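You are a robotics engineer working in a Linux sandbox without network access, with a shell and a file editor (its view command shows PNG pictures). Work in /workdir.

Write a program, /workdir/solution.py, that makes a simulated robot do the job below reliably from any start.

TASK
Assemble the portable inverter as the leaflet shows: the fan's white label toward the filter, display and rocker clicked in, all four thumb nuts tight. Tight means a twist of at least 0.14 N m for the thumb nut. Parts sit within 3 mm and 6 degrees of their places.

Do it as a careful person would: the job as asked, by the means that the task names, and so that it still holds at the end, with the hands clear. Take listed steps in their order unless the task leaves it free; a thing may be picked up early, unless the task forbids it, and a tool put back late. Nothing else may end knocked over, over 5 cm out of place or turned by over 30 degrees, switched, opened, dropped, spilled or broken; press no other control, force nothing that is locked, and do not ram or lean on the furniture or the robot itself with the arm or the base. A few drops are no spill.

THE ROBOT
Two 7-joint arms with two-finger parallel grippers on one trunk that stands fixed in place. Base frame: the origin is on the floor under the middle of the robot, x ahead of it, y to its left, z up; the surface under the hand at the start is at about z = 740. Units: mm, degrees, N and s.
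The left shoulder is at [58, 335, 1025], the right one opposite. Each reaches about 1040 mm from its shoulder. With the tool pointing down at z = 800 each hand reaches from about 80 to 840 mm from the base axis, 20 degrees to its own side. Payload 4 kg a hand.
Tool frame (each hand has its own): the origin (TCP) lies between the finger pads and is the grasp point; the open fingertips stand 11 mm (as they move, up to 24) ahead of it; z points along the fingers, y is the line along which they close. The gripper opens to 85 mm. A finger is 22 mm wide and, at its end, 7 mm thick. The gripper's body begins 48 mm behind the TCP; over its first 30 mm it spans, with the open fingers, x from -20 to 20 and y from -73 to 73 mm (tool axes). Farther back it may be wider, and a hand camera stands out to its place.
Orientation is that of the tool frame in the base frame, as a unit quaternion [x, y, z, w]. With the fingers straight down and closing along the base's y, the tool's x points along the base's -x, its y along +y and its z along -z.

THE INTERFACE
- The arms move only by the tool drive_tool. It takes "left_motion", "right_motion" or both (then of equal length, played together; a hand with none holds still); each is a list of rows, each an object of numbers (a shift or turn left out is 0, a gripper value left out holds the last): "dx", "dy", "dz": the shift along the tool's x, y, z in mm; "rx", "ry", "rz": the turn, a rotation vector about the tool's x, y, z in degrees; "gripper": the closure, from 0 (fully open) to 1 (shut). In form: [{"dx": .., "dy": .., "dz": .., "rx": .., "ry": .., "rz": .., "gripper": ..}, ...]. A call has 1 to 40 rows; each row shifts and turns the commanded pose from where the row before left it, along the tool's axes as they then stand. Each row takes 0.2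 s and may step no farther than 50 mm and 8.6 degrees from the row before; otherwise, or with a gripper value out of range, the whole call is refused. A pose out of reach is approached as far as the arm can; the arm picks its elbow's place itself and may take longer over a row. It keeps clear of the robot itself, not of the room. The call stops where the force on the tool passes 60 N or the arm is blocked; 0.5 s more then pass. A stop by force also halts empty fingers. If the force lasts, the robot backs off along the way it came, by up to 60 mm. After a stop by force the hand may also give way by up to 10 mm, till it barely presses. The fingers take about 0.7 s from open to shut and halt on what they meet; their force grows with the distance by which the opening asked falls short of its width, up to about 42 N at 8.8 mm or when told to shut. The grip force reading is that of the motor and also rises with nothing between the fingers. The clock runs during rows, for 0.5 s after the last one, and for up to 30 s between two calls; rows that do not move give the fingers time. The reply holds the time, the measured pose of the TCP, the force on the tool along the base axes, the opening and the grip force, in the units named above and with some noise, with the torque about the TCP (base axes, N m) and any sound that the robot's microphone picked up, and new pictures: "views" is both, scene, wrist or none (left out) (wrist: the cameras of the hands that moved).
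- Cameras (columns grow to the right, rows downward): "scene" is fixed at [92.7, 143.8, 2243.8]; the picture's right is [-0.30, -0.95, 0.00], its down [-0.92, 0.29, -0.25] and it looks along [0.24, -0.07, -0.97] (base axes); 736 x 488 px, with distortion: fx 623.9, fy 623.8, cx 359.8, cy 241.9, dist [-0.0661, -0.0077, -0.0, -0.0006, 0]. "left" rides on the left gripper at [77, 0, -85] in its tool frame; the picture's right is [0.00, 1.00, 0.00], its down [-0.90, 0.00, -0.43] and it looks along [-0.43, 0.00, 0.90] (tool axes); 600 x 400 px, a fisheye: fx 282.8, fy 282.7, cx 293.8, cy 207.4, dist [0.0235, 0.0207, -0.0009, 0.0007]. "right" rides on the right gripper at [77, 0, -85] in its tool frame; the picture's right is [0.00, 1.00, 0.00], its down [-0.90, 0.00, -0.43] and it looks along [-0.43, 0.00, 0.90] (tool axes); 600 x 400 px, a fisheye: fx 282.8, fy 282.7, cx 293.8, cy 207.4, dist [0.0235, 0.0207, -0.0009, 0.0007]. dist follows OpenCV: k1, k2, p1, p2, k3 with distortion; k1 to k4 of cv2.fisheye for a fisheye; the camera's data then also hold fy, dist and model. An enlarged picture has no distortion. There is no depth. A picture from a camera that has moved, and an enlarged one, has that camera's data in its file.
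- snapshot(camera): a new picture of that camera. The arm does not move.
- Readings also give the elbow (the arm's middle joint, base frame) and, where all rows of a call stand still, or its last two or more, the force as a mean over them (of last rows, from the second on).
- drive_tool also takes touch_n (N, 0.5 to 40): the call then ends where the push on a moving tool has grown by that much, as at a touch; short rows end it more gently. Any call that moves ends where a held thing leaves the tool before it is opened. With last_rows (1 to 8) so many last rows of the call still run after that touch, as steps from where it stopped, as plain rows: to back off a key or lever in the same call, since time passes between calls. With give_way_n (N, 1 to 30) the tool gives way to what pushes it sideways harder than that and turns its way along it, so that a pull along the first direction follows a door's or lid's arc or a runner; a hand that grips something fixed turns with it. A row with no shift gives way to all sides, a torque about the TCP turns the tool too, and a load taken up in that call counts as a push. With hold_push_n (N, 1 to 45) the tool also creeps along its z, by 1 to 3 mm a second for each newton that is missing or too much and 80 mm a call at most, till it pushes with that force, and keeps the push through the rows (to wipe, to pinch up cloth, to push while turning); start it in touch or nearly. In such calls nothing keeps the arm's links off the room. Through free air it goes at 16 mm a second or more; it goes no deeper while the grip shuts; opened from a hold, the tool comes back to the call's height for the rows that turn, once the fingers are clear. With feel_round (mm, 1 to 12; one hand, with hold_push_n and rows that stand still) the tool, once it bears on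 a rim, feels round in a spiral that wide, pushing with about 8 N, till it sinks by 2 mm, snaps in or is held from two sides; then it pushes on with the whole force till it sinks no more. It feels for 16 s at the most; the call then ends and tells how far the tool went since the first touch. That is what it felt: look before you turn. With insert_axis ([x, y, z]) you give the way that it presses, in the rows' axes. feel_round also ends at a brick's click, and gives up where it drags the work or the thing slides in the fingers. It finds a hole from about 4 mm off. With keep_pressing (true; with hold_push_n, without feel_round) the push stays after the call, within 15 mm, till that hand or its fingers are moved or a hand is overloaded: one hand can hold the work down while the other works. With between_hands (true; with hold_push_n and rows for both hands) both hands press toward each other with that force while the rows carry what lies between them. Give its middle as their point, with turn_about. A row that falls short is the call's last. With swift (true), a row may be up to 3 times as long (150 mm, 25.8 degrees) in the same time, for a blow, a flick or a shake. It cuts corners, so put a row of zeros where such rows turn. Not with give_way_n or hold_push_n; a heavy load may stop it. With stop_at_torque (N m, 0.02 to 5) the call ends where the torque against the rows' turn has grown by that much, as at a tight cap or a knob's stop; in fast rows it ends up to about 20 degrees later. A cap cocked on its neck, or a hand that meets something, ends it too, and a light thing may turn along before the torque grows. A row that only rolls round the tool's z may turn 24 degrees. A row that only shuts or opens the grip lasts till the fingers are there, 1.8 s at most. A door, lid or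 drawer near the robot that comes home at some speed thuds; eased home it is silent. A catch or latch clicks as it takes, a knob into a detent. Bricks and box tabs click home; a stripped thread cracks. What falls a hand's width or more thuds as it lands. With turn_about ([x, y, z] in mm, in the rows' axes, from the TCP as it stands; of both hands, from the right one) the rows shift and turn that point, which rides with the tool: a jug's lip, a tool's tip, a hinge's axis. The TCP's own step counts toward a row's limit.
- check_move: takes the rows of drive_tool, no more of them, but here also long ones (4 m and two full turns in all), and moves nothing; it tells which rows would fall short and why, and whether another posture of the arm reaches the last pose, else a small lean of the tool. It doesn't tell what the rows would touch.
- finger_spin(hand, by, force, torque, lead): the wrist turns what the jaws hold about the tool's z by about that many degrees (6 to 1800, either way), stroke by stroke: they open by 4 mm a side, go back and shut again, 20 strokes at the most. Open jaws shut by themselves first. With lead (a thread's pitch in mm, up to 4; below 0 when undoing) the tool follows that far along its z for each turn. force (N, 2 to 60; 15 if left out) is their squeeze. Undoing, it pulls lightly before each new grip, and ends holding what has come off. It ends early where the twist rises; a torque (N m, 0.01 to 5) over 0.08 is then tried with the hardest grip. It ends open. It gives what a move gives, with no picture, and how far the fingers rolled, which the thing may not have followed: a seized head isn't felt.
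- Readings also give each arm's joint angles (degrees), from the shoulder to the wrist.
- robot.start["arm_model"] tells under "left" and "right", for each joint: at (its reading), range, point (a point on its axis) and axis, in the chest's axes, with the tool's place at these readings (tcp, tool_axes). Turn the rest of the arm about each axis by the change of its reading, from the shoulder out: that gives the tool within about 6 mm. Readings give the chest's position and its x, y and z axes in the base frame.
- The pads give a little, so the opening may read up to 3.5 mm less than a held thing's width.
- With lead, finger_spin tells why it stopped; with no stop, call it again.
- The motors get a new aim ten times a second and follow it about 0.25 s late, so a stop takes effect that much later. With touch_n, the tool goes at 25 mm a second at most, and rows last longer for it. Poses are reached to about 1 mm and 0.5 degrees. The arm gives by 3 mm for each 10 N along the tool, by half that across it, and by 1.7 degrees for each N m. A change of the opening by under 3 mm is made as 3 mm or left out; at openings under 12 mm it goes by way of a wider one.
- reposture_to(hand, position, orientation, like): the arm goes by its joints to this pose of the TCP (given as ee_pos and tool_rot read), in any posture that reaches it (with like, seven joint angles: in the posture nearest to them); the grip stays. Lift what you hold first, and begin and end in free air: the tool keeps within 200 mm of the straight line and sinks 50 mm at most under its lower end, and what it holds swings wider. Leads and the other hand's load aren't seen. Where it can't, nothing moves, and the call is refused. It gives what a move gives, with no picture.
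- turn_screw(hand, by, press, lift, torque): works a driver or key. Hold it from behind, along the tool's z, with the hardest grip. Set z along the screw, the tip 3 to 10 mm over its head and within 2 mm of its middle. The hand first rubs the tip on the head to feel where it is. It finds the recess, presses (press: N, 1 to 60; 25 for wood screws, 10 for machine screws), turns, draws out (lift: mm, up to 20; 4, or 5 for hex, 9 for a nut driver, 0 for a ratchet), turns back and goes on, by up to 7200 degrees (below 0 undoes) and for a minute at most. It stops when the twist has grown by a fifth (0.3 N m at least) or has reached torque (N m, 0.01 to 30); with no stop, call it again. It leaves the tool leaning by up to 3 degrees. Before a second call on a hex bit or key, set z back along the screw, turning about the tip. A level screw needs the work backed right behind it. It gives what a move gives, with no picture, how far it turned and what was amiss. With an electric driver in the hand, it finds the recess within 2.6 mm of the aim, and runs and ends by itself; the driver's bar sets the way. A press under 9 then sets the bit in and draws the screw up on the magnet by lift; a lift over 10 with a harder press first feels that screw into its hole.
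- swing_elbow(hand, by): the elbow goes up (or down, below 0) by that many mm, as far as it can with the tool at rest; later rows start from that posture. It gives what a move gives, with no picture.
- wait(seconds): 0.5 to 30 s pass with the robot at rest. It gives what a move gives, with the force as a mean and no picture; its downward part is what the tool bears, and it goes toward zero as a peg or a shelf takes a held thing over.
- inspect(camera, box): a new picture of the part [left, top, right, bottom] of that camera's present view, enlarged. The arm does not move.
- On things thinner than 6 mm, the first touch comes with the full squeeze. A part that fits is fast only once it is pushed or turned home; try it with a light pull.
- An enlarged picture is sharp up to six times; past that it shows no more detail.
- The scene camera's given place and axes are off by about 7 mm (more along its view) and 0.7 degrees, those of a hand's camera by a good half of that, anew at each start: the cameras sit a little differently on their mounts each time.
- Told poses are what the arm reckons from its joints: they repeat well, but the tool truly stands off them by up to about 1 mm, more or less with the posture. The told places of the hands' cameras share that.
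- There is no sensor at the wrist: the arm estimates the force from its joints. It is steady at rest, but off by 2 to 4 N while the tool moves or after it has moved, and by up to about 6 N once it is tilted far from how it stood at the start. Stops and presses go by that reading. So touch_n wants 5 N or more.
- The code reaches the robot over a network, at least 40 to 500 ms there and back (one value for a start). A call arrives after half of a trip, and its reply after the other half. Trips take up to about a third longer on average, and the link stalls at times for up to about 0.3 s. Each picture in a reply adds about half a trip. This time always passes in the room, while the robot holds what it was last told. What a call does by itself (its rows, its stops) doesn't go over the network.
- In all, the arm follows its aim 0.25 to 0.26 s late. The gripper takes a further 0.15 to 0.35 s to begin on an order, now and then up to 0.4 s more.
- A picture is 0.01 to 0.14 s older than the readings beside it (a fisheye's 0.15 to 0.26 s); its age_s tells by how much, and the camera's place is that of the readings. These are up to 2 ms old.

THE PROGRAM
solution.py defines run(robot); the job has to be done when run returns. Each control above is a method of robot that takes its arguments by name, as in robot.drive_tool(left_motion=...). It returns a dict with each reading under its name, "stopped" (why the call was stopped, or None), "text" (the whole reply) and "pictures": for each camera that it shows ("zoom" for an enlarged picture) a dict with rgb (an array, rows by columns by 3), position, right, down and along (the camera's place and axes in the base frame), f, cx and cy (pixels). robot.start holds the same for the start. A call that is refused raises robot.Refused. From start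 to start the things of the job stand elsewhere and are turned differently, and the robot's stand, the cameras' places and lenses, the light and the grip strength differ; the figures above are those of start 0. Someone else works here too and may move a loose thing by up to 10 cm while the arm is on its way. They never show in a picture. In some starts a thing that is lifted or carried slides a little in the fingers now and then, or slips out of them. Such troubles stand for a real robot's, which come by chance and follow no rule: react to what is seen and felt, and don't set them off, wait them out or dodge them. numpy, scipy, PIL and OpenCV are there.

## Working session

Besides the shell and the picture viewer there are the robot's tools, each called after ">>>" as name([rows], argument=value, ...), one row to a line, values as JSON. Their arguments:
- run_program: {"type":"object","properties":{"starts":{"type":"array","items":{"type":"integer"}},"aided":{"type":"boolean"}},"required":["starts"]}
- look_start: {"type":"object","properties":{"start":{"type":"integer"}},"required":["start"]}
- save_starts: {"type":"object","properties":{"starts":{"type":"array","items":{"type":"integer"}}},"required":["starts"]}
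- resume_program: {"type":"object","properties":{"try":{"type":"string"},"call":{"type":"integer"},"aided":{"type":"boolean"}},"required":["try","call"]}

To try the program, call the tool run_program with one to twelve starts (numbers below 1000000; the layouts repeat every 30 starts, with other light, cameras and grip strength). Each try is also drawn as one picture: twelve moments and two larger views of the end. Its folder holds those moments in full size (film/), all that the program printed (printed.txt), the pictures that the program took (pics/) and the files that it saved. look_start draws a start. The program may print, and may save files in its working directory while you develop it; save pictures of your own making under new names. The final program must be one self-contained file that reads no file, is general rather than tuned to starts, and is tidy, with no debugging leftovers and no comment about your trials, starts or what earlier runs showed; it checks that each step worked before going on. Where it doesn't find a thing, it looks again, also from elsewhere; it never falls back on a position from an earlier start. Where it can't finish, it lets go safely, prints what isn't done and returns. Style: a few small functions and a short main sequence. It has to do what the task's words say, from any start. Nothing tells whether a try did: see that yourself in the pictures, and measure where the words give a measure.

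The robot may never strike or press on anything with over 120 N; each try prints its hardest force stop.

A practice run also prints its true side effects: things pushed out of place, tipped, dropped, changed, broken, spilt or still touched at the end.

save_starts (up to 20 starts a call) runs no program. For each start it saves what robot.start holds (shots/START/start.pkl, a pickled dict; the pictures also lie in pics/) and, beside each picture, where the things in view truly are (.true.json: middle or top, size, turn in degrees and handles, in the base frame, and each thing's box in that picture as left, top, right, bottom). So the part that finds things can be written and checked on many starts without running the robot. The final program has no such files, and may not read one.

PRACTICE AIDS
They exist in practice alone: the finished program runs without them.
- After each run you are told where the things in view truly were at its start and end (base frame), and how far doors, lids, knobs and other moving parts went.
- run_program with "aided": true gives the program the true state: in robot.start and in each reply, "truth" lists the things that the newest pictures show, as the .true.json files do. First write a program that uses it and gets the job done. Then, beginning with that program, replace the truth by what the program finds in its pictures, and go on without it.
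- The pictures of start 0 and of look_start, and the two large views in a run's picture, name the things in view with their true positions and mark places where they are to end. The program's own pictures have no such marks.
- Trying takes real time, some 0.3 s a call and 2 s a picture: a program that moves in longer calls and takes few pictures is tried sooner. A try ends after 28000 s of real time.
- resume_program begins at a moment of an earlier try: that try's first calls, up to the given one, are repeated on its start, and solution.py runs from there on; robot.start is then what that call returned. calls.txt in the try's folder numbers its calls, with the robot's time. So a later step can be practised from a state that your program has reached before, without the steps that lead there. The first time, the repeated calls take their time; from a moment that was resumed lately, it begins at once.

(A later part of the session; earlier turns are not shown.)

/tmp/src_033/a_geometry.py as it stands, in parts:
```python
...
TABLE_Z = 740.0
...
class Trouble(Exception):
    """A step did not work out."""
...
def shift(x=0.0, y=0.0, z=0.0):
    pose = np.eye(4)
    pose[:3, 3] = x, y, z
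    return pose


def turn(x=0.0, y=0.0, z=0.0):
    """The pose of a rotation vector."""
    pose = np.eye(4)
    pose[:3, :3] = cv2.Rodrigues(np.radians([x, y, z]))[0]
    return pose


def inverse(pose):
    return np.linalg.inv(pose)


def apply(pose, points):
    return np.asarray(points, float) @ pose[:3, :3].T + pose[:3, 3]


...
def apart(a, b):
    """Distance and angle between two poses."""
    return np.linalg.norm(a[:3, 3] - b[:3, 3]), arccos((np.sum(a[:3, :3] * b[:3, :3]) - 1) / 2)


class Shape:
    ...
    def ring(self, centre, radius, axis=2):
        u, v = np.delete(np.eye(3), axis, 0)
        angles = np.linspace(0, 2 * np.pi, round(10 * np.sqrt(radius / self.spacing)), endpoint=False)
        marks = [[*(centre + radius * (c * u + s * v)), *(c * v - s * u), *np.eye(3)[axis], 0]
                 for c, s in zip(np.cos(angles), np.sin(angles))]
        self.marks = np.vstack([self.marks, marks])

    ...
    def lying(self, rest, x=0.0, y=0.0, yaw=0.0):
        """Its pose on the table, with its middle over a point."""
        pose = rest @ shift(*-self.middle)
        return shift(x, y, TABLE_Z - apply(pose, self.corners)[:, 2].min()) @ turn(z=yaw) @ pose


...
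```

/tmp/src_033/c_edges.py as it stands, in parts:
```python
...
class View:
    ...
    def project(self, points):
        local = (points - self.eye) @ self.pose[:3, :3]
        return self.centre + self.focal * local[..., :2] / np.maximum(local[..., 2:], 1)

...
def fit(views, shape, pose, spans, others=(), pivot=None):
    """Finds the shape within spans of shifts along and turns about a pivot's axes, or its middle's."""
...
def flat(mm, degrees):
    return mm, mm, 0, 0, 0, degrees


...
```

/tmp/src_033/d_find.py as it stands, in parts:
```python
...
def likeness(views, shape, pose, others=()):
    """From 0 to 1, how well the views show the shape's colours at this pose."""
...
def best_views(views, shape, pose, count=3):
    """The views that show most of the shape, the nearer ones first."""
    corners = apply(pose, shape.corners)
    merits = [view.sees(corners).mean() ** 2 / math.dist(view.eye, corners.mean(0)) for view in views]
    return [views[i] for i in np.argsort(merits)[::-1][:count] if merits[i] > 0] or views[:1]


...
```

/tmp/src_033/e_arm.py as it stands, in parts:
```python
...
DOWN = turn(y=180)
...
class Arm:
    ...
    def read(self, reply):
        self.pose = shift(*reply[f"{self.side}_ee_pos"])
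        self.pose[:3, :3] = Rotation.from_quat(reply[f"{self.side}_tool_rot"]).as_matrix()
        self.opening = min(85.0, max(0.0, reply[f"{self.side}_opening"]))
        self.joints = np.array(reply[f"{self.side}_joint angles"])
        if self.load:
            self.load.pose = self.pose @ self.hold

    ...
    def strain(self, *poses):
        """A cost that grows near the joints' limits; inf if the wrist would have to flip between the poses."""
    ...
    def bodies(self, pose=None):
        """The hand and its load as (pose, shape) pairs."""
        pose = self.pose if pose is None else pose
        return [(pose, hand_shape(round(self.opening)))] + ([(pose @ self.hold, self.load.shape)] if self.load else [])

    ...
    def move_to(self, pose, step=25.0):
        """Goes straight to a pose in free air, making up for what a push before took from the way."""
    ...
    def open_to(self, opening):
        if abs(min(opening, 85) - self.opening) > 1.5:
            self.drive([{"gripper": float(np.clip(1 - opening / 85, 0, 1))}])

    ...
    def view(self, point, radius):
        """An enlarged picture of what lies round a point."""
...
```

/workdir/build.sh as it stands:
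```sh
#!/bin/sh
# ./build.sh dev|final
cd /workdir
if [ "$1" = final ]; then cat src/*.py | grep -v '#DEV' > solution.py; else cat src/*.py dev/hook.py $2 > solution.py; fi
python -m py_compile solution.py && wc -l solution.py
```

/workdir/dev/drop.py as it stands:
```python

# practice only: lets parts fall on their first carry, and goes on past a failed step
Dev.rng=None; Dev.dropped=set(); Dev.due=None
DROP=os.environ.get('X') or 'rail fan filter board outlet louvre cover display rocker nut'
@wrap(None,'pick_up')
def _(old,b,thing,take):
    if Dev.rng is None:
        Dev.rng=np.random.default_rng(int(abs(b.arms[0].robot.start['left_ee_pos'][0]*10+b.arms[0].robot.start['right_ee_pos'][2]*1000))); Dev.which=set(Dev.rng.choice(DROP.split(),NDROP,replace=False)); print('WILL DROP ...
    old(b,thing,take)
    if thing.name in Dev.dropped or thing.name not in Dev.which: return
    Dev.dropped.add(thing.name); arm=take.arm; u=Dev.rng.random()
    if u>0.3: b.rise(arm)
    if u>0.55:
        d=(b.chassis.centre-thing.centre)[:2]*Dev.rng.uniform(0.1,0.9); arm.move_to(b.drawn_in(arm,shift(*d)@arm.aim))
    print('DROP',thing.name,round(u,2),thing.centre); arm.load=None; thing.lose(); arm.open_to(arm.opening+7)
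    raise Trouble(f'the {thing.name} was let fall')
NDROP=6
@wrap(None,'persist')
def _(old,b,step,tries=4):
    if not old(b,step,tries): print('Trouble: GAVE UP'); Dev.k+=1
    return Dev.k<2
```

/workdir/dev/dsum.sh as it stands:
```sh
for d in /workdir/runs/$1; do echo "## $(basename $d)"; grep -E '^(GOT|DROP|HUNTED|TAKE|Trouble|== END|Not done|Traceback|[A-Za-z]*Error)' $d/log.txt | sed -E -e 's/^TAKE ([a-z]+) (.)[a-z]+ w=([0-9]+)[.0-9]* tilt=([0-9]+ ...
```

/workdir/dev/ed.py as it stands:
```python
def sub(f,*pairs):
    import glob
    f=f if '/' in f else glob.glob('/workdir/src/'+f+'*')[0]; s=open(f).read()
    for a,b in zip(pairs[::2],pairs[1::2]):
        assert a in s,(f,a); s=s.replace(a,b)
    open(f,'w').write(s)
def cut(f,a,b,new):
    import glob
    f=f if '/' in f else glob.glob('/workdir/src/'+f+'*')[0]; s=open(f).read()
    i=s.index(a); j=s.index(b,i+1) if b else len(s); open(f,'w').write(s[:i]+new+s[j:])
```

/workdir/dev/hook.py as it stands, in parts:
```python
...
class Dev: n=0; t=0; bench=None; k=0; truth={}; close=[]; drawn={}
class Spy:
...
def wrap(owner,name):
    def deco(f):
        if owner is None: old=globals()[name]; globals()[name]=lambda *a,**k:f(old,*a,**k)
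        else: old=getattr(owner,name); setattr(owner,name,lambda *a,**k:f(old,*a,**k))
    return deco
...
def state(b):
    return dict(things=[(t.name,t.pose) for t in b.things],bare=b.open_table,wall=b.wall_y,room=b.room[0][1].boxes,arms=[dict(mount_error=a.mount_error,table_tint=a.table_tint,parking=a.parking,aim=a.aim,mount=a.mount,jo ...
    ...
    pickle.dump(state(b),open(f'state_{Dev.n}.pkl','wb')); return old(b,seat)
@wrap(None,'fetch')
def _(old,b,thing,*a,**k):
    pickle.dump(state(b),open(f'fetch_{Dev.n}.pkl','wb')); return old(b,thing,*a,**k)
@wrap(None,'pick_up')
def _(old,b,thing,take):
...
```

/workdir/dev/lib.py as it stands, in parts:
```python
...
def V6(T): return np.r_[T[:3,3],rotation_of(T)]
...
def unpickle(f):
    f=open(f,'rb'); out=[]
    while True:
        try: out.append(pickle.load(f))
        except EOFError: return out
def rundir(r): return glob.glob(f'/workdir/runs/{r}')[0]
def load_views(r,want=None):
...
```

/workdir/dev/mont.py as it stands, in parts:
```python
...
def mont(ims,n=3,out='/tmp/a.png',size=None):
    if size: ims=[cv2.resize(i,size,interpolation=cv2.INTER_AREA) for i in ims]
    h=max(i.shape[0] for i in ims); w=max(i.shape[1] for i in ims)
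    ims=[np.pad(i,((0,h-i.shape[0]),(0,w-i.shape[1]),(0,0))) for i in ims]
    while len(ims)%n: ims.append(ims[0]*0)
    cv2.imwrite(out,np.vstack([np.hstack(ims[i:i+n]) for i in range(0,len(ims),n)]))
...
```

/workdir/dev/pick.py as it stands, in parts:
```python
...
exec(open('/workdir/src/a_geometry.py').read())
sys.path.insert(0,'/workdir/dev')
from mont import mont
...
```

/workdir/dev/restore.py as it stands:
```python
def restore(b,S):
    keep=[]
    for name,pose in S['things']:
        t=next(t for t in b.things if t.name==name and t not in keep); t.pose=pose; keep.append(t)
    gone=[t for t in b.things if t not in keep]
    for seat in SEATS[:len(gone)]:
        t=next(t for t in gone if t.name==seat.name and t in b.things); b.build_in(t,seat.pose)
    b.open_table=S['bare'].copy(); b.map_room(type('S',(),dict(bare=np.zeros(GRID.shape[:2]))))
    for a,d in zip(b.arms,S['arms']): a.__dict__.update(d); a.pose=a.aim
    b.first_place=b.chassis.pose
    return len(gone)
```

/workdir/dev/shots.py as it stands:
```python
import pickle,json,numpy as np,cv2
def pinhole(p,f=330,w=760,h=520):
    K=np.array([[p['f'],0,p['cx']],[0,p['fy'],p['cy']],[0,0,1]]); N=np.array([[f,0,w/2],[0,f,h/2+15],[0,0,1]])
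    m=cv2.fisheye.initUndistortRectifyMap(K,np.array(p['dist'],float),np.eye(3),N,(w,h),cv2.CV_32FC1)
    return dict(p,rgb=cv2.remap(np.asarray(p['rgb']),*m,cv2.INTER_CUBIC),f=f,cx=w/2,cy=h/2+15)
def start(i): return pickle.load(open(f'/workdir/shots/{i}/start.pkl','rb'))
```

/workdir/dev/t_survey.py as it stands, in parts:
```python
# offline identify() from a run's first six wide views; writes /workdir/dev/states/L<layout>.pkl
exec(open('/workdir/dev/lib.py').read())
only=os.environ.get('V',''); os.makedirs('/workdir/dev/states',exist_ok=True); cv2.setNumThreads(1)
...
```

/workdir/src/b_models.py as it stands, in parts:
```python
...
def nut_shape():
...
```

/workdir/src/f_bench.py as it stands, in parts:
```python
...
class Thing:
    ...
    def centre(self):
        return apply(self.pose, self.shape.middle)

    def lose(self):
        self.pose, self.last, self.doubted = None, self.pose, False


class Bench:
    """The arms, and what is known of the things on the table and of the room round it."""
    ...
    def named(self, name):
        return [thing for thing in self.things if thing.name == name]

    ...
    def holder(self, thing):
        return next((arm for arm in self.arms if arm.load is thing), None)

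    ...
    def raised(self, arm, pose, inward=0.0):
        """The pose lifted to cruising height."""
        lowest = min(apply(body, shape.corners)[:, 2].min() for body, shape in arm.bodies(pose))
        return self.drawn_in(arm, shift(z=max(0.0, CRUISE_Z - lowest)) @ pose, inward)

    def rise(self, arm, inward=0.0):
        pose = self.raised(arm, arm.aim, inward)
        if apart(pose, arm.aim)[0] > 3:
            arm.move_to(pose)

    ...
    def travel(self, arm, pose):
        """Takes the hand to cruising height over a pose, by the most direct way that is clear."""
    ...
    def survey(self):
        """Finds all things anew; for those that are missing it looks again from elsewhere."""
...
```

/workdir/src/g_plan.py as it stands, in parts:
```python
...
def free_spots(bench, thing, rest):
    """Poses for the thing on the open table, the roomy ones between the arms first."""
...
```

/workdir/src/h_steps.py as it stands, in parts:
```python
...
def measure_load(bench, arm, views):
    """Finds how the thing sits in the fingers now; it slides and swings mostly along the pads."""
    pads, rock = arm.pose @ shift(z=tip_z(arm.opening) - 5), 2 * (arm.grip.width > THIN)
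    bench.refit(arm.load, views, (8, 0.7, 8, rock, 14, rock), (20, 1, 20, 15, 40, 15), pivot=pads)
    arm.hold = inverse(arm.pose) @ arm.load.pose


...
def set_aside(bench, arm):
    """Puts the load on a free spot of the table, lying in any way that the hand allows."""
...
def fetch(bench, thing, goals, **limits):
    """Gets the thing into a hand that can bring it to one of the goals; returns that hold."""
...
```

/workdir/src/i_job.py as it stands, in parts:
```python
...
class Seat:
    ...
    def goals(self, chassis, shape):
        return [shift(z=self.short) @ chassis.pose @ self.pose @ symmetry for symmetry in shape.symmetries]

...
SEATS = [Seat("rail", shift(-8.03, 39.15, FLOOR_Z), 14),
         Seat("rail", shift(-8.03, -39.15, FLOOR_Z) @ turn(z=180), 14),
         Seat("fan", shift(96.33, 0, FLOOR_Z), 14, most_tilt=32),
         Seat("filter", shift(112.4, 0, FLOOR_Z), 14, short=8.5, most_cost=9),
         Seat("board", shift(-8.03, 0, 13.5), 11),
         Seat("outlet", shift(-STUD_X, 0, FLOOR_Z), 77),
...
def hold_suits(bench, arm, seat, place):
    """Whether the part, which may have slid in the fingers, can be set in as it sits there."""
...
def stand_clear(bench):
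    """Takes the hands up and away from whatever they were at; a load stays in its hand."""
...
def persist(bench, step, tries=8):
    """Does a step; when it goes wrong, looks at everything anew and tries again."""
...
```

```bash
cd /workdir && cat > dev/toss.py <<'E'

# practice only: lets parts fall over the open table again and again, and fetches them each time
GROUPS=['rocker rocker rocker nut nut nut fan fan filter filter rail rail','display display display nut nut nut outlet outlet louvre louvre fan fan']
def toss(b,arm,rng):
    thing=arm.load
    for _ in range(40):
        poses=[p for ps in itertools.islice(free_spots(b,thing,thing.shape.rests[0]),4) for p in ps]
        p=poses[rng.integers(len(poses))]; c=apply(p,thing.shape.middle)
        tool=turn(*rng.normal(size=2)*22,0)@turn(z=rng.uniform(0,360))@DOWN
        tool=shift(*(c-apply(tool@arm.hold,thing.shape.middle)))@tool
        low=min(apply(body,shape.corners)[:,2].min() for body,shape in arm.bodies(tool))
        tool=shift(z=TABLE_Z+rng.uniform(25,110)-low)@tool
        if arm.strain(tool,b.raised(arm,tool))<3: break
    b.travel(arm,tool); arm.move_to(tool)
    print('DROP',thing.name,round(thing.centre[2]-TABLE_Z),thing.centre); arm.load=None; thing.lose(); arm.open_to(arm.opening+9); stand_clear(b)
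def recover(b,thing,seat,look):
    if look: look.clear(); b.survey()
    give=fetch(b,thing,seat.goals(b.chassis,thing.shape),**seat.limits); arm=give.arm
    b.rise(arm); measure_load(b,arm,[arm.view(thing.centre,thing.shape.radius+30)])
    print('GOT',thing.name,'%.1f %.1f'%apart(arm.hold,inverse(arm.grip.pose)))
    if not hold_suits(b,arm,seat,inverse(b.chassis.pose)@shift(z=-seat.short)@give.pose): set_aside(b,arm); raise Trouble('unsuited')
def run(robot):
    out=sys.stdout; sys.stdout=open('log.txt','w',buffering=1); os.makedirs('ov',exist_ok=True); Dev.t0=time.time(); cv2.setNumThreads(1)
    seed=int(abs(robot.start['left_ee_pos'][0]*10+robot.start['right_ee_pos'][2]*1000)); rng=np.random.default_rng(seed)
    try:
        b=Bench(Spy(robot)); persist(b,lambda:None); bad=0
        for name,group in itertools.groupby(GROUPS[seed%len(GROUPS)].split()):
            thing=b.named(name)[0]; seat=next(s for s in SEATS if s.name==name)
            pickle.dump(state(b),open(f'state_{Dev.n}.pkl','wb'))
            ok=persist(b,lambda:recover(b,thing,seat,[]),4)
            for _ in group:
                if not ok: break
                try: toss(b,b.holder(thing),rng)
                except Trouble as t: print('Trouble: toss',t); stand_clear(b)
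                look=[1]; ok=persist(b,lambda:recover(b,thing,seat,look),4)
            if not ok: print('Trouble: GAVE UP'); bad+=1
            for arm in b.arms:
                if arm.load: persist(b,lambda:arm.load and set_aside(b,arm),2)
            if bad>2: break
        stand_clear(b)
    except Exception: traceback.print_exc(file=sys.stdout); print(traceback.format_exc()[-200:],file=out)
    print(f'== END call={Dev.n} t={Dev.t} real={time.time()-Dev.t0:.0f} cpu={time.process_time():.0f}')
E
python - <<'E'
import sys; sys.path.insert(0,'/workdir/dev')
from ed import *
sub('/workdir/dev/drop.py',"int(abs(b.arms[0].lens['f'])*1000)","int(abs(b.arms[0].robot.start['left_ee_pos'][0]*10+b.arms[0].robot.start['right_ee_pos'][2]*1000))")
sub('/workdir/dev/dsum.sh',"'^(DROP|","'^(GOT|DROP|")
sub('/workdir/dev/hook.py',"""@wrap(None,'pick_up')""","""@wrap(None,'fetch')
def _(old,b,thing,*a,**k):
    pickle.dump(state(b),open(f'fetch_{Dev.n}.pkl','wb')); return old(b,thing,*a,**k)
@wrap(None,'pick_up')""")
E
./build.sh dev dev/toss.py; df -h /workdir | tail -1
```

```text
2166 solution.py
/dev/vda        252G  3.1G   79G   4% /
```

>>> run_program(starts=[270,274,279,286])

```text
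start 270: the program ran to its end; ended at 2750 s after 1420 calls; force stops 0; side effects: none; picture: runs/034_start270/film.png
truly, at the start (base frame, mm): inverter chassis middle [554.0, 138.0, 786.0], turned 87.0 degrees; board rail middle [412.0, 138.0, 749.0], turned -87.0 degrees; board rail middle [334.0, 100.0, 749.0], turned 89.0 degrees; tested circuit board middle [404.0, 331.0, 764.0], turned -2.0 degrees; case fan middle [435.0, -29.0, 770.0], turned -77.0 degrees; air filter middle [568.0, -98.0, 777.0], turned -84.0 degrees; louvred end plate middle [420.0, -391.0, 750.0], turned -37.0 degrees; outlet end plate middle [562.0, -47.0, 785.0], turned -84.0 degrees; inverter cover middle [532.0, 483.0, 795.0], turned -89.0 degrees; thumb nut middle [470.0, -88.0, 746.0], turned 20.0 degrees; thumb nut middle [425.0, -221.0, 746.0], turned -69.0 degrees; thumb nut middle [355.0, -143.0, 746.0], turned 72.0 degrees; thumb nut middle [645.0, -269.0, 746.0], turned 38.0 degrees; display module middle [488.0, -247.0, 749.0], turned 30.0 degrees; power rocker middle [353.0, -187.0, 751.0], turned -89.0 degrees; plate stand middle [568.0, -98.0, 758.0], turned -84.0 degrees
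truly, at the end (base frame, mm): inverter chassis middle [554.0, 138.0, 786.0], turned 87.0 degrees; board rail middle [410.0, 150.0, 749.0], turned -87.0 degrees; board rail middle [333.0, 100.0, 749.0], turned 88.0 degrees; tested circuit board middle [404.0, 331.0, 764.0], turned -2.0 degrees; case fan middle [426.0, -47.0, 770.0], turned -39.0 degrees; air filter middle [568.0, -98.0, 777.0], turned -84.0 degrees; louvred end plate middle [400.0, -164.0, 746.0], turned 157.0 degrees; outlet end plate middle [415.0, 41.0, 752.0], turned 107.0 degrees; inverter cover middle [532.0, 483.0, 795.0], turned -89.0 degrees; thumb nut middle [470.0, -88.0, 746.0], turned 20.0 degrees; thumb nut middle [356.0, 21.0, 746.0], turned 109.0 degrees; thumb nut middle [353.0, -145.0, 746.0], turned 48.0 degrees; thumb nut middle [645.0, -269.0, 746.0], turned 38.0 degrees; display module middle [357.0, -72.0, 749.0], turned 0.0 degrees; power rocker middle [350.0, -188.0, 751.0], turned -90.0 degrees; plate stand middle [568.0, -98.0, 758.0], turned -84.0 degrees

start 274: the program ran to its end; ended at 1067 s after 441 calls; force stops 0; side effects: iv outlet plate is still touched; picture: runs/034_start274/film.png
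truly, at the start (base frame, mm): inverter chassis middle [582.0, 87.0, 786.0], turned -70.0 degrees; board rail middle [443.0, 97.0, 749.0], turned -90.0 degrees; board rail middle [363.0, 94.0, 749.0], turned -101.0 degrees; tested circuit board middle [417.0, 404.0, 764.0], turned 41.0 degrees; case fan middle [453.0, -207.0, 770.0], turned -87.0 degrees; air filter middle [595.0, -203.0, 777.0], turned -91.0 degrees; louvred end plate middle [554.0, -369.0, 750.0], turned -85.0 degrees; outlet end plate middle [596.0, -152.0, 785.0], turned -91.0 degrees; inverter cover middle [618.0, 458.0, 795.0], turned 105.0 degrees; thumb nut middle [417.0, -261.0, 746.0], turned 85.0 degrees; thumb nut middle [685.0, -230.0, 746.0], turned -113.0 degrees; thumb nut middle [358.0, -351.0, 746.0], turned -167.0 degrees; thumb nut middle [370.0, -104.0, 746.0], turned -3.0 degrees; display module middle [445.0, -115.0, 749.0], turned -4.0 degrees; power rocker middle [415.0, -51.0, 751.0], turned 82.0 degrees; plate stand middle [595.0, -203.0, 758.0], turned -91.0 degrees
truly, at the end (base frame, mm): inverter chassis middle [582.0, 87.0, 786.0], turned -70.0 degrees; board rail middle [443.0, 97.0, 749.0], turned -90.0 degrees; board rail middle [363.0, 94.0, 749.0], turned -101.0 degrees; tested circuit board middle [417.0, 404.0, 764.0], turned 41.0 degrees; case fan middle [453.0, -207.0, 770.0], turned -87.0 degrees; air filter middle [595.0, -203.0, 777.0], turned -91.0 degrees; louvred end plate middle [554.0, -369.0, 750.0], turned -85.0 degrees; outlet end plate middle [595.0, -151.0, 918.0], turned -91.0 degrees; inverter cover middle [618.0, 458.0, 795.0], turned 105.0 degrees; thumb nut middle [443.0, -87.0, 746.0], turned 78.0 degrees; thumb nut middle [685.0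, -230.0, 746.0], turned -113.0 degrees; thumb nut middle [358.0, -351.0, 746.0], turned -167.0 degrees; thumb nut middle [370.0, -104.0, 746.0], turned -3.0 degrees; display module middle [504.0, -63.0, 749.0], turned -180.0 degrees; power rocker middle [415.0, -51.0, 751.0], turned 82.0 degrees; plate stand middle [595.0, -203.0, 758.0], turned -91.0 degrees
om/_generator.pyx", line 677, in numpy.random._generator.Generator.integers
  File "numpy/random/_bounded_integers.pyx", line 1334, in numpy.random._bounded_integers._rand_int64
ValueError: high <= 0

start 279: the program ran to its end; ended at 2146 s after 1032 calls; force stops 0; side effects: none; picture: runs/034_start279/film.png
truly, at the start (base frame, mm): inverter chassis middle [624.0, 49.0, 786.0], turned 89.0 degrees; board rail middle [459.0, -76.0, 749.0], turned 87.0 degrees; board rail middle [472.0, 145.0, 749.0], turned 84.0 degrees; tested circuit board middle [504.0, 354.0, 764.0], turned -11.0 degrees; case fan middle [518.0, -157.0, 770.0], turned -85.0 degrees; air filter middle [698.0, -214.0, 777.0], turned -96.0 degrees; louvred end plate middle [528.0, -329.0, 750.0], turned 120.0 degrees; outlet end plate middle [703.0, -162.0, 785.0], turned -96.0 degrees; inverter cover middle [725.0, 383.0, 795.0], turned 18.0 degrees; thumb nut middle [554.0, -449.0, 746.0], turned -156.0 degrees; thumb nut middle [429.0, -307.0, 746.0], turned -135.0 degrees; thumb nut middle [518.0, 48.0, 746.0], turned 1.0 degrees; thumb nut middle [721.0, -368.0, 746.0], turned 60.0 degrees; display module middle [580.0, -229.0, 749.0], turned 42.0 degrees; power rocker middle [652.0, -346.0, 751.0], turned 43.0 degrees; plate stand middle [698.0, -214.0, 758.0], turned -96.0 degrees
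truly, at the end (base frame, mm): inverter chassis middle [624.0, 49.0, 786.0], turned 89.0 degrees; board rail middle [458.0, -76.0, 749.0], turned 87.0 degrees; board rail middle [483.0, 137.0, 749.0], turned -120.0 degrees; tested circuit board middle [504.0, 354.0, 764.0], turned -11.0 degrees; case fan middle [533.0, -144.0, 770.0], turned 180.0 degrees; air filter middle [472.0, -222.0, 742.0], turned 93.0 degrees; louvred end plate middle [528.0, -329.0, 750.0], turned 120.0 degrees; outlet end plate middle [703.0, -162.0, 785.0], turned -96.0 degrees; inverter cover middle [725.0, 383.0, 795.0], turned 18.0 degrees; thumb nut middle [478.0, -77.0, 746.0], turned 68.0 degrees; thumb nut middle [429.0, -307.0, 746.0], turned -135.0 degrees; thumb nut middle [518.0, 48.0, 746.0], turned 1.0 degrees; thumb nut middle [721.0, -368.0, 746.0], turned 60.0 degrees; display module middle [580.0, -229.0, 749.0], turned 42.0 degrees; power rocker middle [518.0, -10.0, 751.0], turned 180.0 degrees; plate stand middle [698.0, -214.0, 758.0], turned -96.0 degrees

start 286: the program ran to its end; ended at 1086 s after 448 calls; force stops 0; side effects: iv outlet plate is still touched; picture: runs/034_start286/film.png
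truly, at the start (base frame, mm): inverter chassis middle [526.0, 98.0, 786.0], turned 92.0 degrees; board rail middle [419.0, 140.0, 749.0], turned -95.0 degrees; board rail middle [651.0, 199.0, 749.0], turned 78.0 degrees; tested circuit board middle [442.0, 445.0, 764.0], turned 2.0 degrees; case fan middle [468.0, -162.0, 770.0], turned -100.0 degrees; air filter middle [593.0, -197.0, 777.0], turned -85.0 degrees; louvred end plate middle [335.0, -41.0, 750.0], turned 28.0 degrees; outlet end plate middle [589.0, -146.0, 785.0], turned -85.0 degrees; inverter cover middle [646.0, 494.0, 795.0], turned -176.0 degrees; thumb nut middle [403.0, -225.0, 746.0], turned -171.0 degrees; thumb nut middle [478.0, -89.0, 746.0], turned 156.0 degrees; thumb nut middle [562.0, -327.0, 746.0], turned 160.0 degrees; thumb nut middle [360.0, -198.0, 746.0], turned -92.0 degrees; display module middle [341.0, 54.0, 749.0], turned -88.0 degrees; power rocker middle [357.0, 163.0, 751.0], turned 9.0 degrees; plate stand middle [593.0, -197.0, 758.0], turned -85.0 degrees
truly, at the end (base frame, mm): inverter chassis middle [526.0, 98.0, 786.0], turned 92.0 degrees; board rail middle [419.0, 140.0, 749.0], turned -95.0 degrees; board rail middle [651.0, 199.0, 749.0], turned 78.0 degrees; tested circuit board middle [442.0, 445.0, 764.0], turned 2.0 degrees; case fan middle [468.0, -162.0, 770.0], turned -102.0 degrees; air filter middle [593.0, -197.0, 777.0], turned -85.0 degrees; louvred end plate middle [335.0, -41.0, 750.0], turned 28.0 degrees; outlet end plate middle [589.0, -146.0, 918.0], turned -85.0 degrees; inverter cover middle [646.0, 494.0, 795.0], turned -176.0 degrees; thumb nut middle [403.0, -225.0, 746.0], turned -171.0 degrees; thumb nut middle [478.0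, -89.0, 746.0], turned 156.0 degrees; thumb nut middle [508.0, -145.0, 746.0], turned -166.0 degrees; thumb nut middle [360.0, -198.0, 746.0], turned -92.0 degrees; display module middle [422.0, -3.0, 749.0], turned 90.0 degrees; power rocker middle [357.0, 163.0, 751.0], turned 9.0 degrees; plate stand middle [593.0, -197.0, 758.0], turned -85.0 degrees
om/_generator.pyx", line 677, in numpy.random._generator.Generator.integers
  File "numpy/random/_bounded_integers.pyx", line 1334, in numpy.random._bounded_integers._rand_int64
ValueError: high <= 0
```

```bash
cd /workdir && sh dev/dsum.sh '034*' | cut -c1-700
```

```text
## 034_start270
display[r31 t0] GOT display 1.1 0.9 
 DROP display 99 H display [355,-69,750.],[0,0,1.] display[r45 t0] GOT display 0.2 0.7 
 DROP display 95 H display [405,-99,755.],[-0.01,0.94,0.33] display[r45 t55] display[r45 t0] GOT display 0.2 0.7 
 DROP display 105 H display [436,-71,750.],[0,0,-1.] display[r31 t30] display[r45 t0] display[r31 t0] display[r31 t0] display[r31 t0] display[r31 t0] !the display is not where it should be H display [408,-87,750.],[0,0,-1.] display[r45 t0] display[r45 t0] display[r45 t0] display[r45 t0] display[r45 t0] display[r45 t0] !the display can't be taken the right way round display[r45 t0] display[r45 t0] display[r45 t0] display[r45 t0] display[r45 t0] display[r45 t0] !the display can't be taken the right way round display[r45 t0] display[r45 t0] display[r45 t0] display[r45 t0] display[r45 t0] display[r45 t0] !the display can't be taken the right way round !GAVE UP nut[r22 t0] nut[l22 t0] GOT nut 0.8
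 DROP nut 108 H nut [356,21,746.],[0,0,1.] nut[l22 t0] !the nut lies another way than it seemed nut[l22 t0] !the nut lies another way than it seemed nut[l22 t15] !the nut lies another way than it seemed nut[r22 t0] !the nut lies another way than it seemed !GAVE UP outlet[r2 t0] GOT outlet 1.3 0.2 
 DROP outlet 140 H outlet [402,-135,749.],[1.  ,0.07,-0.  ] outlet[r75 t11] GOT outlet 0.4 1.6 
 DROP outlet 132 H outlet [393,-174,753.],[-0.97,0.  ,0.26] H rocker [423,-3,751.],[0,0,1.] outlet[r75 t21] GOT outlet 2.7 4.4 !there is no place to put the outlet down H rocker [352,-187,751.],[0,0,1.] louvre[r14 t46] GOT louvre 0.4 0.1 !toss the left arm falls short H outlet [416,41,752.],[-0.98,0.  ,0.21] GOT louvre 0.9 0.0 
 DROP louvre 134 H louvre [468,-129,744.],[-0.95,0.01,0.3 ] H nut [469,-88,746.],[0,0,1.] louvre[r2 t29 l-56] !the louvre slipped from the fingers H louvre [476,-134,744.],[-0.95,0.  ,0.3 ] louvre[r2 t43 l-40] GOT louvre 2.1 1.3 fan[l20 t0] GOT fan 0.6 0.5 
 DROP fan 119 H louvre [399,-163,746.],[-0.95,0.05,0.29] H fan [420,-124,766.],[0.93,-0.26,-0.25] H rocker [349,-188,751.],[0,0,1.] fan[r60 t15] GOT fan 0.8 0.6 !toss the left arm falls short H nut [469,-88,746.],[0,0,1.] GOT fan 0.2 0.5 == END call=1416 t=2750.2 real=2513 cpu=398 
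## 034_start274
display[l31 t0] GOT display 0.4 0.3 
 DROP display 73 H display [501,-54,750.],[0,0,1.] display[l31 t0] GOT display 0.3 0.4 
 DROP display 78 H display [501,-63,750.],[0,0,1.] display[l45 t0] GOT display 1.0 0.5 
 DROP display 71 H display [417,-124,750.],[0,0,-1.] display[r45 t0] display[l31 t45] display[r31 t33] !the display is not where it should be H display [500,-30,750.],[0,0,1.] display[l45 t0] GOT display 0.8 0.1 nut[r22 t0] GOT nut 0.9 0.4 
 DROP nut 116 H nut [443,-87,746.],[0,0,1.] nut[r22 t0] !the nut lies another way than it seemed nut[r22 t0] !the nut lies another way than it seemed nut[r22 t0] !the nut lies another way than it seemed nut[r22 t0] !the nut lies another way than it seemed !GAVE UP outlet[l2 t15] GOT outlet 0.9 0.4 Traceback most recent call last: ValueError: high <= 0 == END call=441 t=1066.1 real=845 cpu=125 
## 034_start279
rocker[r24 t0] rocker[l24 t0] GOT rocker 0.2 0.7 
 DROP rocker 68 H rocker [860,474,751.],[0,0,1.] !no hand gets at the rocker and its place H rocker [558,-15,754.],[0.36,-0.13,-0.92] rocker[r24 t22] rocker[l31 t45] rocker[r31 t18] rocker[l31 t0] GOT rocker 1.2 0.2 
 DROP rocker 68 H rocker [523,9,752.],[-0.98,0.01,0.2 ] rocker[r31 t20 l8] !the fingers did not close on the rocker H rocker [523,8,752.],[-0.95,0.01,0.3 ] rocker[l31 t29 l8] rocker[l24 t0] GOT rocker 0.5 1.6 
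 DROP rocker 101 H rocker [538,-84,751.],[0,0,-1.] rocker[l24 t45 l-4] rocker[r24 t18] rocker[l24 t0] GOT rocker 0.5 0.5 nut[r22 t0] nut[l22 t0] GOT nut 0.5 0.2 
 DROP nut 81 H nut [477,-77,746.],[0,0,1.] nut[l22 t0] !the nut lies another way than it seemed nut[l22 t0] !the nut lies another way than it seemed nut[r22 t15] !the nut lies another way than it seemed nut[l22 t15] !the nut lies another way than it seemed !GAVE UP fan[r20 t15] GOT fan 0.3 0.3 
 DROP fan 93 H fan [504,-84,770.],[0,0,1.] fan[l20 t0] GOT fan 0.3 0.6 
 DROP fan 98 H fan [596,-133,770.],[0,0,1.] fan[l20 t0] GOT fan 0.5 0.5 filter[r3 t15] GOT filter 1.6 0.0 
 DROP filter 123 H filter [525,-218,769.],[-0,-1,0.] filter[r3 t15] GOT filter 0.4 0.3 
 DROP filter 117 H filter [513,-223,742.],[-1,0,0.] filter[r60 t0] GOT filter 0.7 0.3 rail[l16 t0] GOT rail 0.7 0.1 
 DROP rail 70 H rail [504,148,747.],[0.01,-1.  ,-0.  ] rail[l17 t1] GOT rail 1.0 0.5 
 DROP rail 85 H rail [456,137,748.],[0,-1,0.] rail[l17 t0] GOT rail 0.8 0.6 == END call=1032 t=2145.6 real=1795 cpu=276 
## 034_start286
display[r31 t0] GOT display 0.6 0.2 
 DROP display 70 H display [428,-24,750.],[0,0,1.] display[l45 t0] GOT display 0.5 0.5 
 DROP display 59 H display [682,-23,750.],[0,0,-1.] display[r45 t0] display[l31 t45] display[r31 t48] !the display is not where it should be H display [657,47,750.],[0,0,1.] display[l31 t0] GOT display 0.8 0.2 
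 DROP display 94 H display [370,60,750.],[0,0,1.] display[l45 t0] GOT display 0.6 0.6 nut[r22 t0] GOT nut 1.0 0.6 
 DROP nut 106 H nut [508,-145,746.],[0,0,1.] nut[l22 t0] !the nut lies another way than it seemed nut[l22 t0] !the nut lies another way than it seemed nut[l22 t0] !the nut lies another way than it seemed H display [422,-3,750.],[0,0,1.] nut[l22 t0] !the nut lies another way than it seemed !GAVE UP outlet[r2 t0] GOT outlet 2.8 0.4 Traceback most recent call last: ValueError: high <= 0 == END call=448 t=1084.9 real=863 cpu=126 
```

```bash
cd /workdir && for s in 270 274 279 286; do f=runs/034_start$s/log.txt; n=$(grep -n '^DROP nut' $f | head -1 | cut -d: -f1); echo "## $s"; sed -n "${n},\$p" $f | grep -E '^(HUNT|CLOSE|  FIT refit nut|Trouble|SURVEY)' | cut -c1-130 | head -12; done; cat dev/mont.py
```

```text
## 270
HUNT nut 781
CLOSE left [356.69  20.83 746.5 ] 781
HUNTED nut (array([356.,  21., 746.]), array([0., 0., 1.]))
SURVEY 788 wall -477.0 [('chassis', [554, 139, 786]), ('cover', [532, 484, 794]), ('board', [404, 330, 764]), ('stand', [568, -97,
  FIT refit nut v[792] s=0.47 c=0.91 n=[96] d=[-0.41 -0.19  0.    0.    0.   -0.  ]
  FIT refit nut v[792] s=0.70 c=0.85 n=[98] d=[-0.42 -0.05  0.    0.    0.    0.  ]
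Trouble: the nut lies another way than it seemed
SURVEY 815 wall -477.0 [('chassis', [555, 139, 786]), ('cover', [533, 484, 794]), ('board', [404, 331, 764]), ('stand', [567, -97,
  FIT refit nut v[819] s=0.46 c=0.91 n=[96] d=[-0.48 -0.29  0.    0.   -0.   -0.  ]
  FIT refit nut v[819] s=0.71 c=0.86 n=[98] d=[-0.49  0.05  0.    0.    0.    0.  ]
Trouble: the nut lies another way than it seemed
SURVEY 840 wall -477.0 [('chassis', [555, 139, 786]), ('cover', [532, 484, 794]), ('board', [404, 330, 764]), ('stand', [567, -97,
## 274
HUNT nut 336
CLOSE right [442.96 -86.66 746.5 ] 336
HUNTED nut (array([443., -87., 746.]), array([0., 0., 1.]))
SURVEY 343 wall -528.0 [('chassis', [582, 88, 786]), ('cover', [617, 459, 794]), ('board', [416, 405, 764]), ('stand', [595, -202,
  FIT refit nut v[347] s=0.40 c=0.87 n=[89] d=[ 0.73 -0.62  0.    0.    0.   -0.  ]
  FIT refit nut v[347] s=0.66 c=0.83 n=[90] d=[-0.01  0.25 -0.    0.    0.    0.  ]
Trouble: the nut lies another way than it seemed
SURVEY 368 wall -528.0 [('chassis', [582, 88, 786]), ('cover', [617, 459, 794]), ('board', [416, 405, 764]), ('stand', [596, -202,
  FIT refit nut v[372] s=0.40 c=0.90 n=[96] d=[ 0.53 -0.19  0.    0.   -0.   -0.  ]
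  FIT refit nut v[372] s=0.66 c=0.85 n=[95] d=[ 0.31  0.22 -0.    0.    0.    0.  ]
Trouble: the nut lies another way than it seemed
SURVEY 395 wall -528.0 [('chassis', [582, 88, 786]), ('cover', [617, 459, 794]), ('board', [416, 405, 764]), ('stand', [596, -202,
## 279
HUNT nut 507
CLOSE right [476.95 -75.87 746.5 ] 507
HUNTED nut (array([477., -77., 746.]), array([0., 0., 1.]))
SURVEY 514 wall -525.0 [('chassis', [624, 49, 786]), ('cover', [725, 383, 794]), ('board', [504, 354, 764]), ('stand', [697, -212,
  FIT refit nut v[518] s=0.47 c=0.90 n=[96] d=[-0.36 -1.61  0.    0.    0.    0.  ]
  FIT refit nut v[518] s=0.68 c=0.83 n=[97] d=[-0.37  1.38  0.    0.   -0.   -0.  ]
Trouble: the nut lies another way than it seemed
SURVEY 541 wall -525.0 [('chassis', [624, 49, 786]), ('cover', [725, 383, 794]), ('board', [504, 354, 764]), ('stand', [697, -211,
  FIT refit nut v[545] s=0.49 c=0.90 n=[96] d=[-1.1  -0.98  0.   -0.   -0.   -0.  ]
  FIT refit nut v[545] s=0.67 c=0.84 n=[97] d=[-1.1   0.75  0.   -0.    0.    0.  ]
Trouble: the nut lies another way than it seemed
SURVEY 568 wall -525.0 [('chassis', [624, 49, 786]), ('cover', [725, 383, 794]), ('board', [504, 354, 764]), ('stand', [697, -212,
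## 286
HUNT nut 336
CLOSE right [ 507.2  -145.69  746.5 ] 336
HUNTED nut (array([ 508., -145.,  746.]), array([0., 0., 1.]))
SURVEY 343 wall -477.0 [('chassis', [527, 98, 786]), ('cover', [646, 495, 794]), ('board', [441, 446, 764]), ('stand', [593, -196,
  FIT refit nut v[347] s=0.43 c=0.81 n=[90] d=[ 0.26 -0.63  0.    0.    0.    0.  ]
  FIT refit nut v[347] s=0.65 c=0.76 n=[90] d=[0.14 0.41 0.   0.   0.   0.  ]
Trouble: the nut lies another way than it seemed
SURVEY 368 wall -477.0 [('chassis', [527, 98, 786]), ('cover', [646, 495, 794]), ('board', [442, 445, 764]), ('stand', [594, -197,
  FIT refit nut v[372] s=0.43 c=0.81 n=[90] d=[ 0.24 -1.13  0.    0.    0.    0.  ]
  FIT refit nut v[372] s=0.71 c=0.76 n=[91] d=[ 0.14  0.93  0.    0.   -0.   -0.  ]
Trouble: the nut lies another way than it seemed
SURVEY 395 wall -477.0 [('chassis', [527, 98, 786]), ('cover', [646, 495, 794]), ('board', [442, 445, 764]), ('stand', [594, -197,
import sys,pickle,cv2,numpy as np
def mont(ims,n=3,out='/tmp/a.png',size=None):
    if size: ims=[cv2.resize(i,size,interpolation=cv2.INTER_AREA) for i in ims]
    h=max(i.shape[0] for i in ims); w=max(i.shape[1] for i in ims)
    ims=[np.pad(i,((0,h-i.shape[0]),(0,w-i.shape[1]),(0,0))) for i in ims]
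    while len(ims)%n: ims.append(ims[0]*0)
    cv2.imwrite(out,np.vstack([np.hstack(ims[i:i+n]) for i in range(0,len(ims),n)]))
if __name__=='__main__':
    L=pickle.load(open(sys.argv[1]+'/log.pkl','rb'))
    g=float(sys.argv[4]) if len(sys.argv)>4 else 1
    ims=[]
    for i,p in enumerate(L):
        if any(p['tag'].startswith(t) for t in sys.argv[2].split(',')):
            im=np.ascontiguousarray((255*(p['rgb'][::-1,::-1,::-1]/255.)**g).astype(np.uint8)); cv2.putText(im,f"{i} f={p['f']:.0f}",(5,20),0,0.6,(0,0,255),2); ims.append(im)
    mont(ims,3,sys.argv[3])
```

```bash
cd /workdir && export OMP_NUM_THREADS=1 OPENBLAS_NUM_THREADS=1 && cat > /tmp/n1.py <<'E'
exec(open('/workdir/dev/lib.py').read())
C=[('034_start270',(356,21),[784,787,792]),('034_start274',(443,-87),[339,342,347]),('034_start279',(477,-77),[510,513,518]),('034_start286',(508,-145),[339,342,347])]
ims=[]
for r,p,ns in C:
    V=load_views(r,lambda m:m['n'] in ns)
    for n in ns:
        v=V[n]; c=v.project(np.array([*p,746.])); h=int(22*v.focal/math.dist(v.eye,(*p,746)))
        im=cv2.getRectSubPix(v.image[...,::-1].astype('u1'),(2*h,2*h),tuple(map(float,c))); im=cv2.resize(im,(300,300),interpolation=cv2.INTER_CUBIC)[::-1,::-1].copy()
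        cv2.putText(im,f'{n} f={v.focal:.0f} d={math.dist(v.eye,(*p,746)):.0f}',(3,15),0,0.5,(0,0,255),1); ims.append(im)
mont(ims,6)
E
python /tmp/n1.py
```

```text
(no output)
```

View /tmp/a.png

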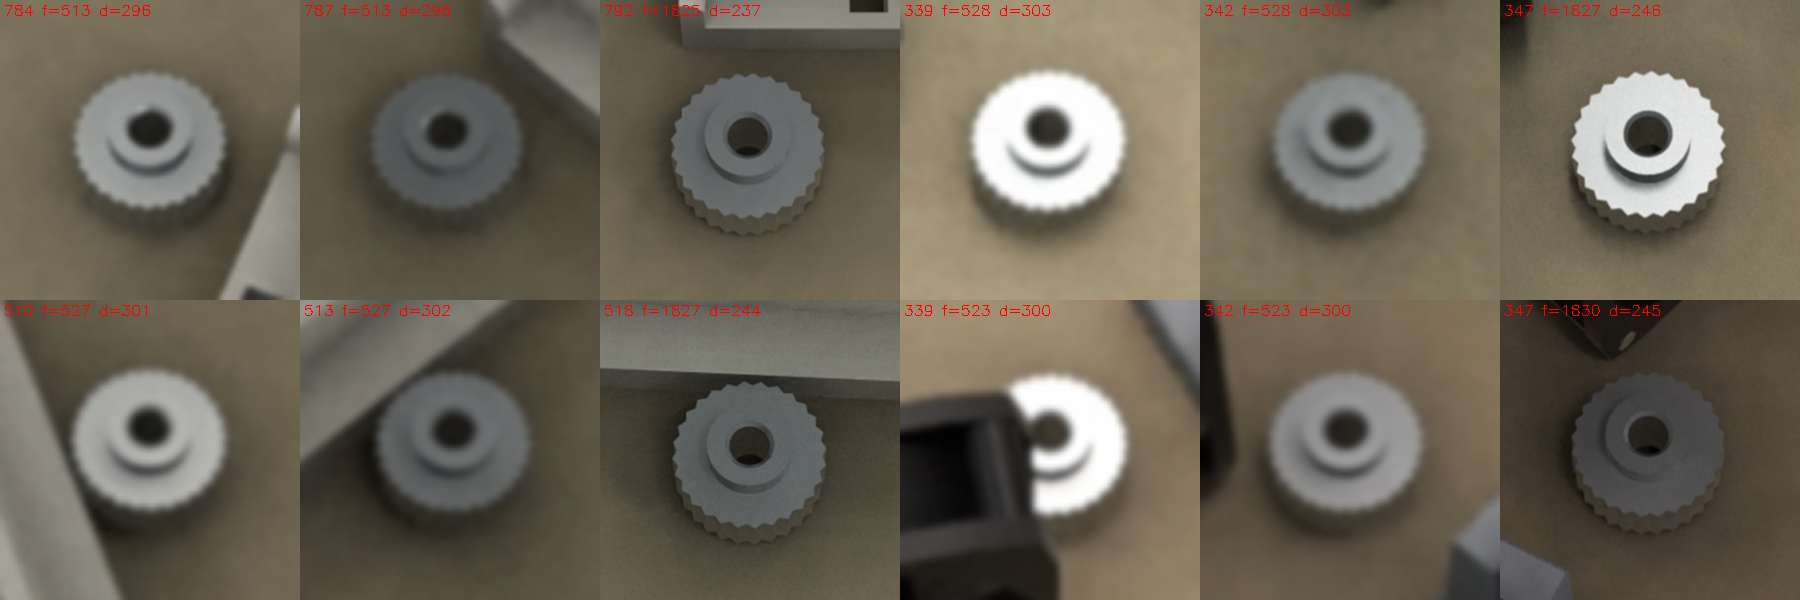

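```bash
cd /workdir && export OMP_NUM_THREADS=1 OPENBLAS_NUM_THREADS=1 && cat > /tmp/n2.py <<'E'
exec(open('/workdir/dev/lib.py').read())
def variant(r):
    s=nut_shape()
    if r: s.ring((0,0,3),r)
    return s
S={r:variant(r) for r in (0,10.25,10.6)}
def score(views,s,p,mm=4):
    f=fit(views,s,p,flat(mm,0)); return f.support*likeness(views,s,f.pose)
C=[('034_start270',(356,21),(645,-269),781),('034_start274',(443,-87),(370,-104),336),('034_start279',(477,-77),(518,48),507),('034_start286',(508,-145),(478,-89),336)]
for r,p,q,n0 in C:
    V=load_views(r,lambda m:n0-30<m['n']<n0+12)
    far=[v for n,v in V.items() if n<=n0]; close=[v for n,v in V.items() if n0<n<n0+8]; sharp=[v for n,v in V.items() if n>n0+8]
    for tag,views,at in (('far flipped',far,p),('close flipped',close,p),('sharp flipped',sharp,p),('far upright',far,q)):
        out=[]
        for k,s in S.items():
            up=s.lying(s.rests[0],*at); vs=best_views(views,s,up)
            out.append('%.2f/%.2f'%(score(vs,s,up),score(vs,s,up@s.twins[0])))
        print(r[-3:],tag,*out,sep='  ')
# logged sharp fits of nuts
for r,*_ in C[1:]:
    F=[f for f in unpickle(rundir(r)+'/fits.pkl') if f['name']=='nut' and f['pose'][2,2]>0.5][:4]
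    V=load_views(r,lambda m:m['n'] in [n for f in F for n,_,_ in f['views']])
    for f in F:
        vs=[V[n] for n,_,_ in f['views']]; out=[]
        for k,s in S.items():
            a=fit(vs,s,f['pose'],f['spans'],pivot=f['pivot']); b=fit(vs,s,f['pose']@s.twins[0],f['spans'],pivot=f['pivot'])
            out.append('%.2f/%.2f %s'%(a.support,b.support,V6(inverse(f['found'])@a.pose)[:5]))
        print(r[-3:],[v.m['n'] for v in vs],*out)
E
python /tmp/n2.py
```

```text
270  far flipped  0.49/0.25  0.48/0.35  0.47/0.35
270  close flipped  0.56/0.58  0.53/0.61  0.51/0.62
270  sharp flipped  0.43/0.60  0.40/0.50  0.40/0.52
270  far upright  0.74/0.51  0.70/0.53  0.68/0.53
274  far flipped  0.44/0.27  0.43/0.34  0.43/0.34
274  close flipped  0.58/0.52  0.54/0.56  0.54/0.60
274  sharp flipped  0.36/0.53  0.35/0.44  0.38/0.48
274  far upright  0.79/0.49  0.75/0.52  0.71/0.51
279  far flipped  0.82/0.53  0.80/0.63  0.80/0.63
279  close flipped  0.61/0.60  0.57/0.61  0.56/0.65
279  sharp flipped  0.42/0.56  0.40/0.45  0.39/0.50
279  far upright  0.70/0.48  0.66/0.49  0.64/0.47
286  far flipped  0.66/0.41  0.65/0.51  0.64/0.52
286  close flipped  0.52/0.48  0.50/0.48  0.48/0.50
286  sharp flipped  0.36/0.51  0.35/0.41  0.35/0.45
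286  far upright  0.77/0.54  0.72/0.55  0.69/0.53
274 [297] 0.92/0.30 [0. 0. 0. 0. 0.] 0.88/0.39 [ 0. -0.  0.  0.  0.] 0.87/0.36 [-0. -0.  0.  0.  0.]
274 [301] 0.87/0.26 [0. 0. 0. 0. 0.] 0.82/0.26 [0. 0. 0. 0. 0.] 0.79/0.33 [0. 0. 0. 0. 0.]
274 [308] 0.92/0.28 [ 0.  0. -0.  0.  0.] 0.90/0.51 [ 0.19 -0.1   0.21 -0.1  -0.2 ] 0.85/0.46 [-0.56  0.3  -0.63  0.27  0.58]
274 [347] 0.40/0.66 [-0.  0.  0.  0.  0.] 0.38/0.54 [-0.03 -0.25  0.    0.    0.  ] 0.42/0.58 [-0.11  0.03  0.    0.    0.  ]
279 [448] 0.91/0.34 [ 0. -0.  0.  0.  0.] 0.88/0.42 [ 0. -0.  0.  0.  0.] 0.82/0.36 [-0. -0.  0.  0.  0.]
279 [452] 0.85/0.26 [0. 0. 0. 0. 0.] 0.81/0.27 [0. 0. 0. 0. 0.] 0.77/0.34 [-0.  0.  0.  0.  0.]
279 [460] 0.89/0.25 [-0.  0. -0.  0.  0.] 0.85/0.43 [ 0.03 -0.01  0.03 -0.02 -0.04] 0.81/0.26 [-0.1   0.   -0.1   0.01  0.11]
279 [470] 0.90/0.31 [0. 0. 0. 0. 0.] 0.86/0.44 [-0.01 -0.    0.    0.    0.  ] 0.85/0.41 [-0.  0.  0.  0.  0.]
286 [297] 0.92/0.33 [0. 0. 0. 0. 0.] 0.86/0.42 [-0. -0.  0.  0.  0.] 0.88/0.37 [-0.  0.  0.  0.  0.]
286 [301] 0.85/0.23 [0. 0. 0. 0. 0.] 0.77/0.24 [-0. -0.  0.  0.  0.] 0.79/0.30 [0.01 0.   0.   0.   0.  ]
286 [308] 0.92/0.34 [ 0.  0. -0. -0. -0.] 0.88/0.47 [-0.35  0.    0.35  0.04  0.37] 0.85/0.45 [ 0.15  0.01 -0.14  0.02 -0.16]
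286 [347] 0.43/0.65 [0. 0. 0. 0. 0.] 0.44/0.53 [ 0.01 -0.01  0.    0.    0.  ] 0.43/0.57 [ 0.18 -0.4   0.    0.    0.  ]
```

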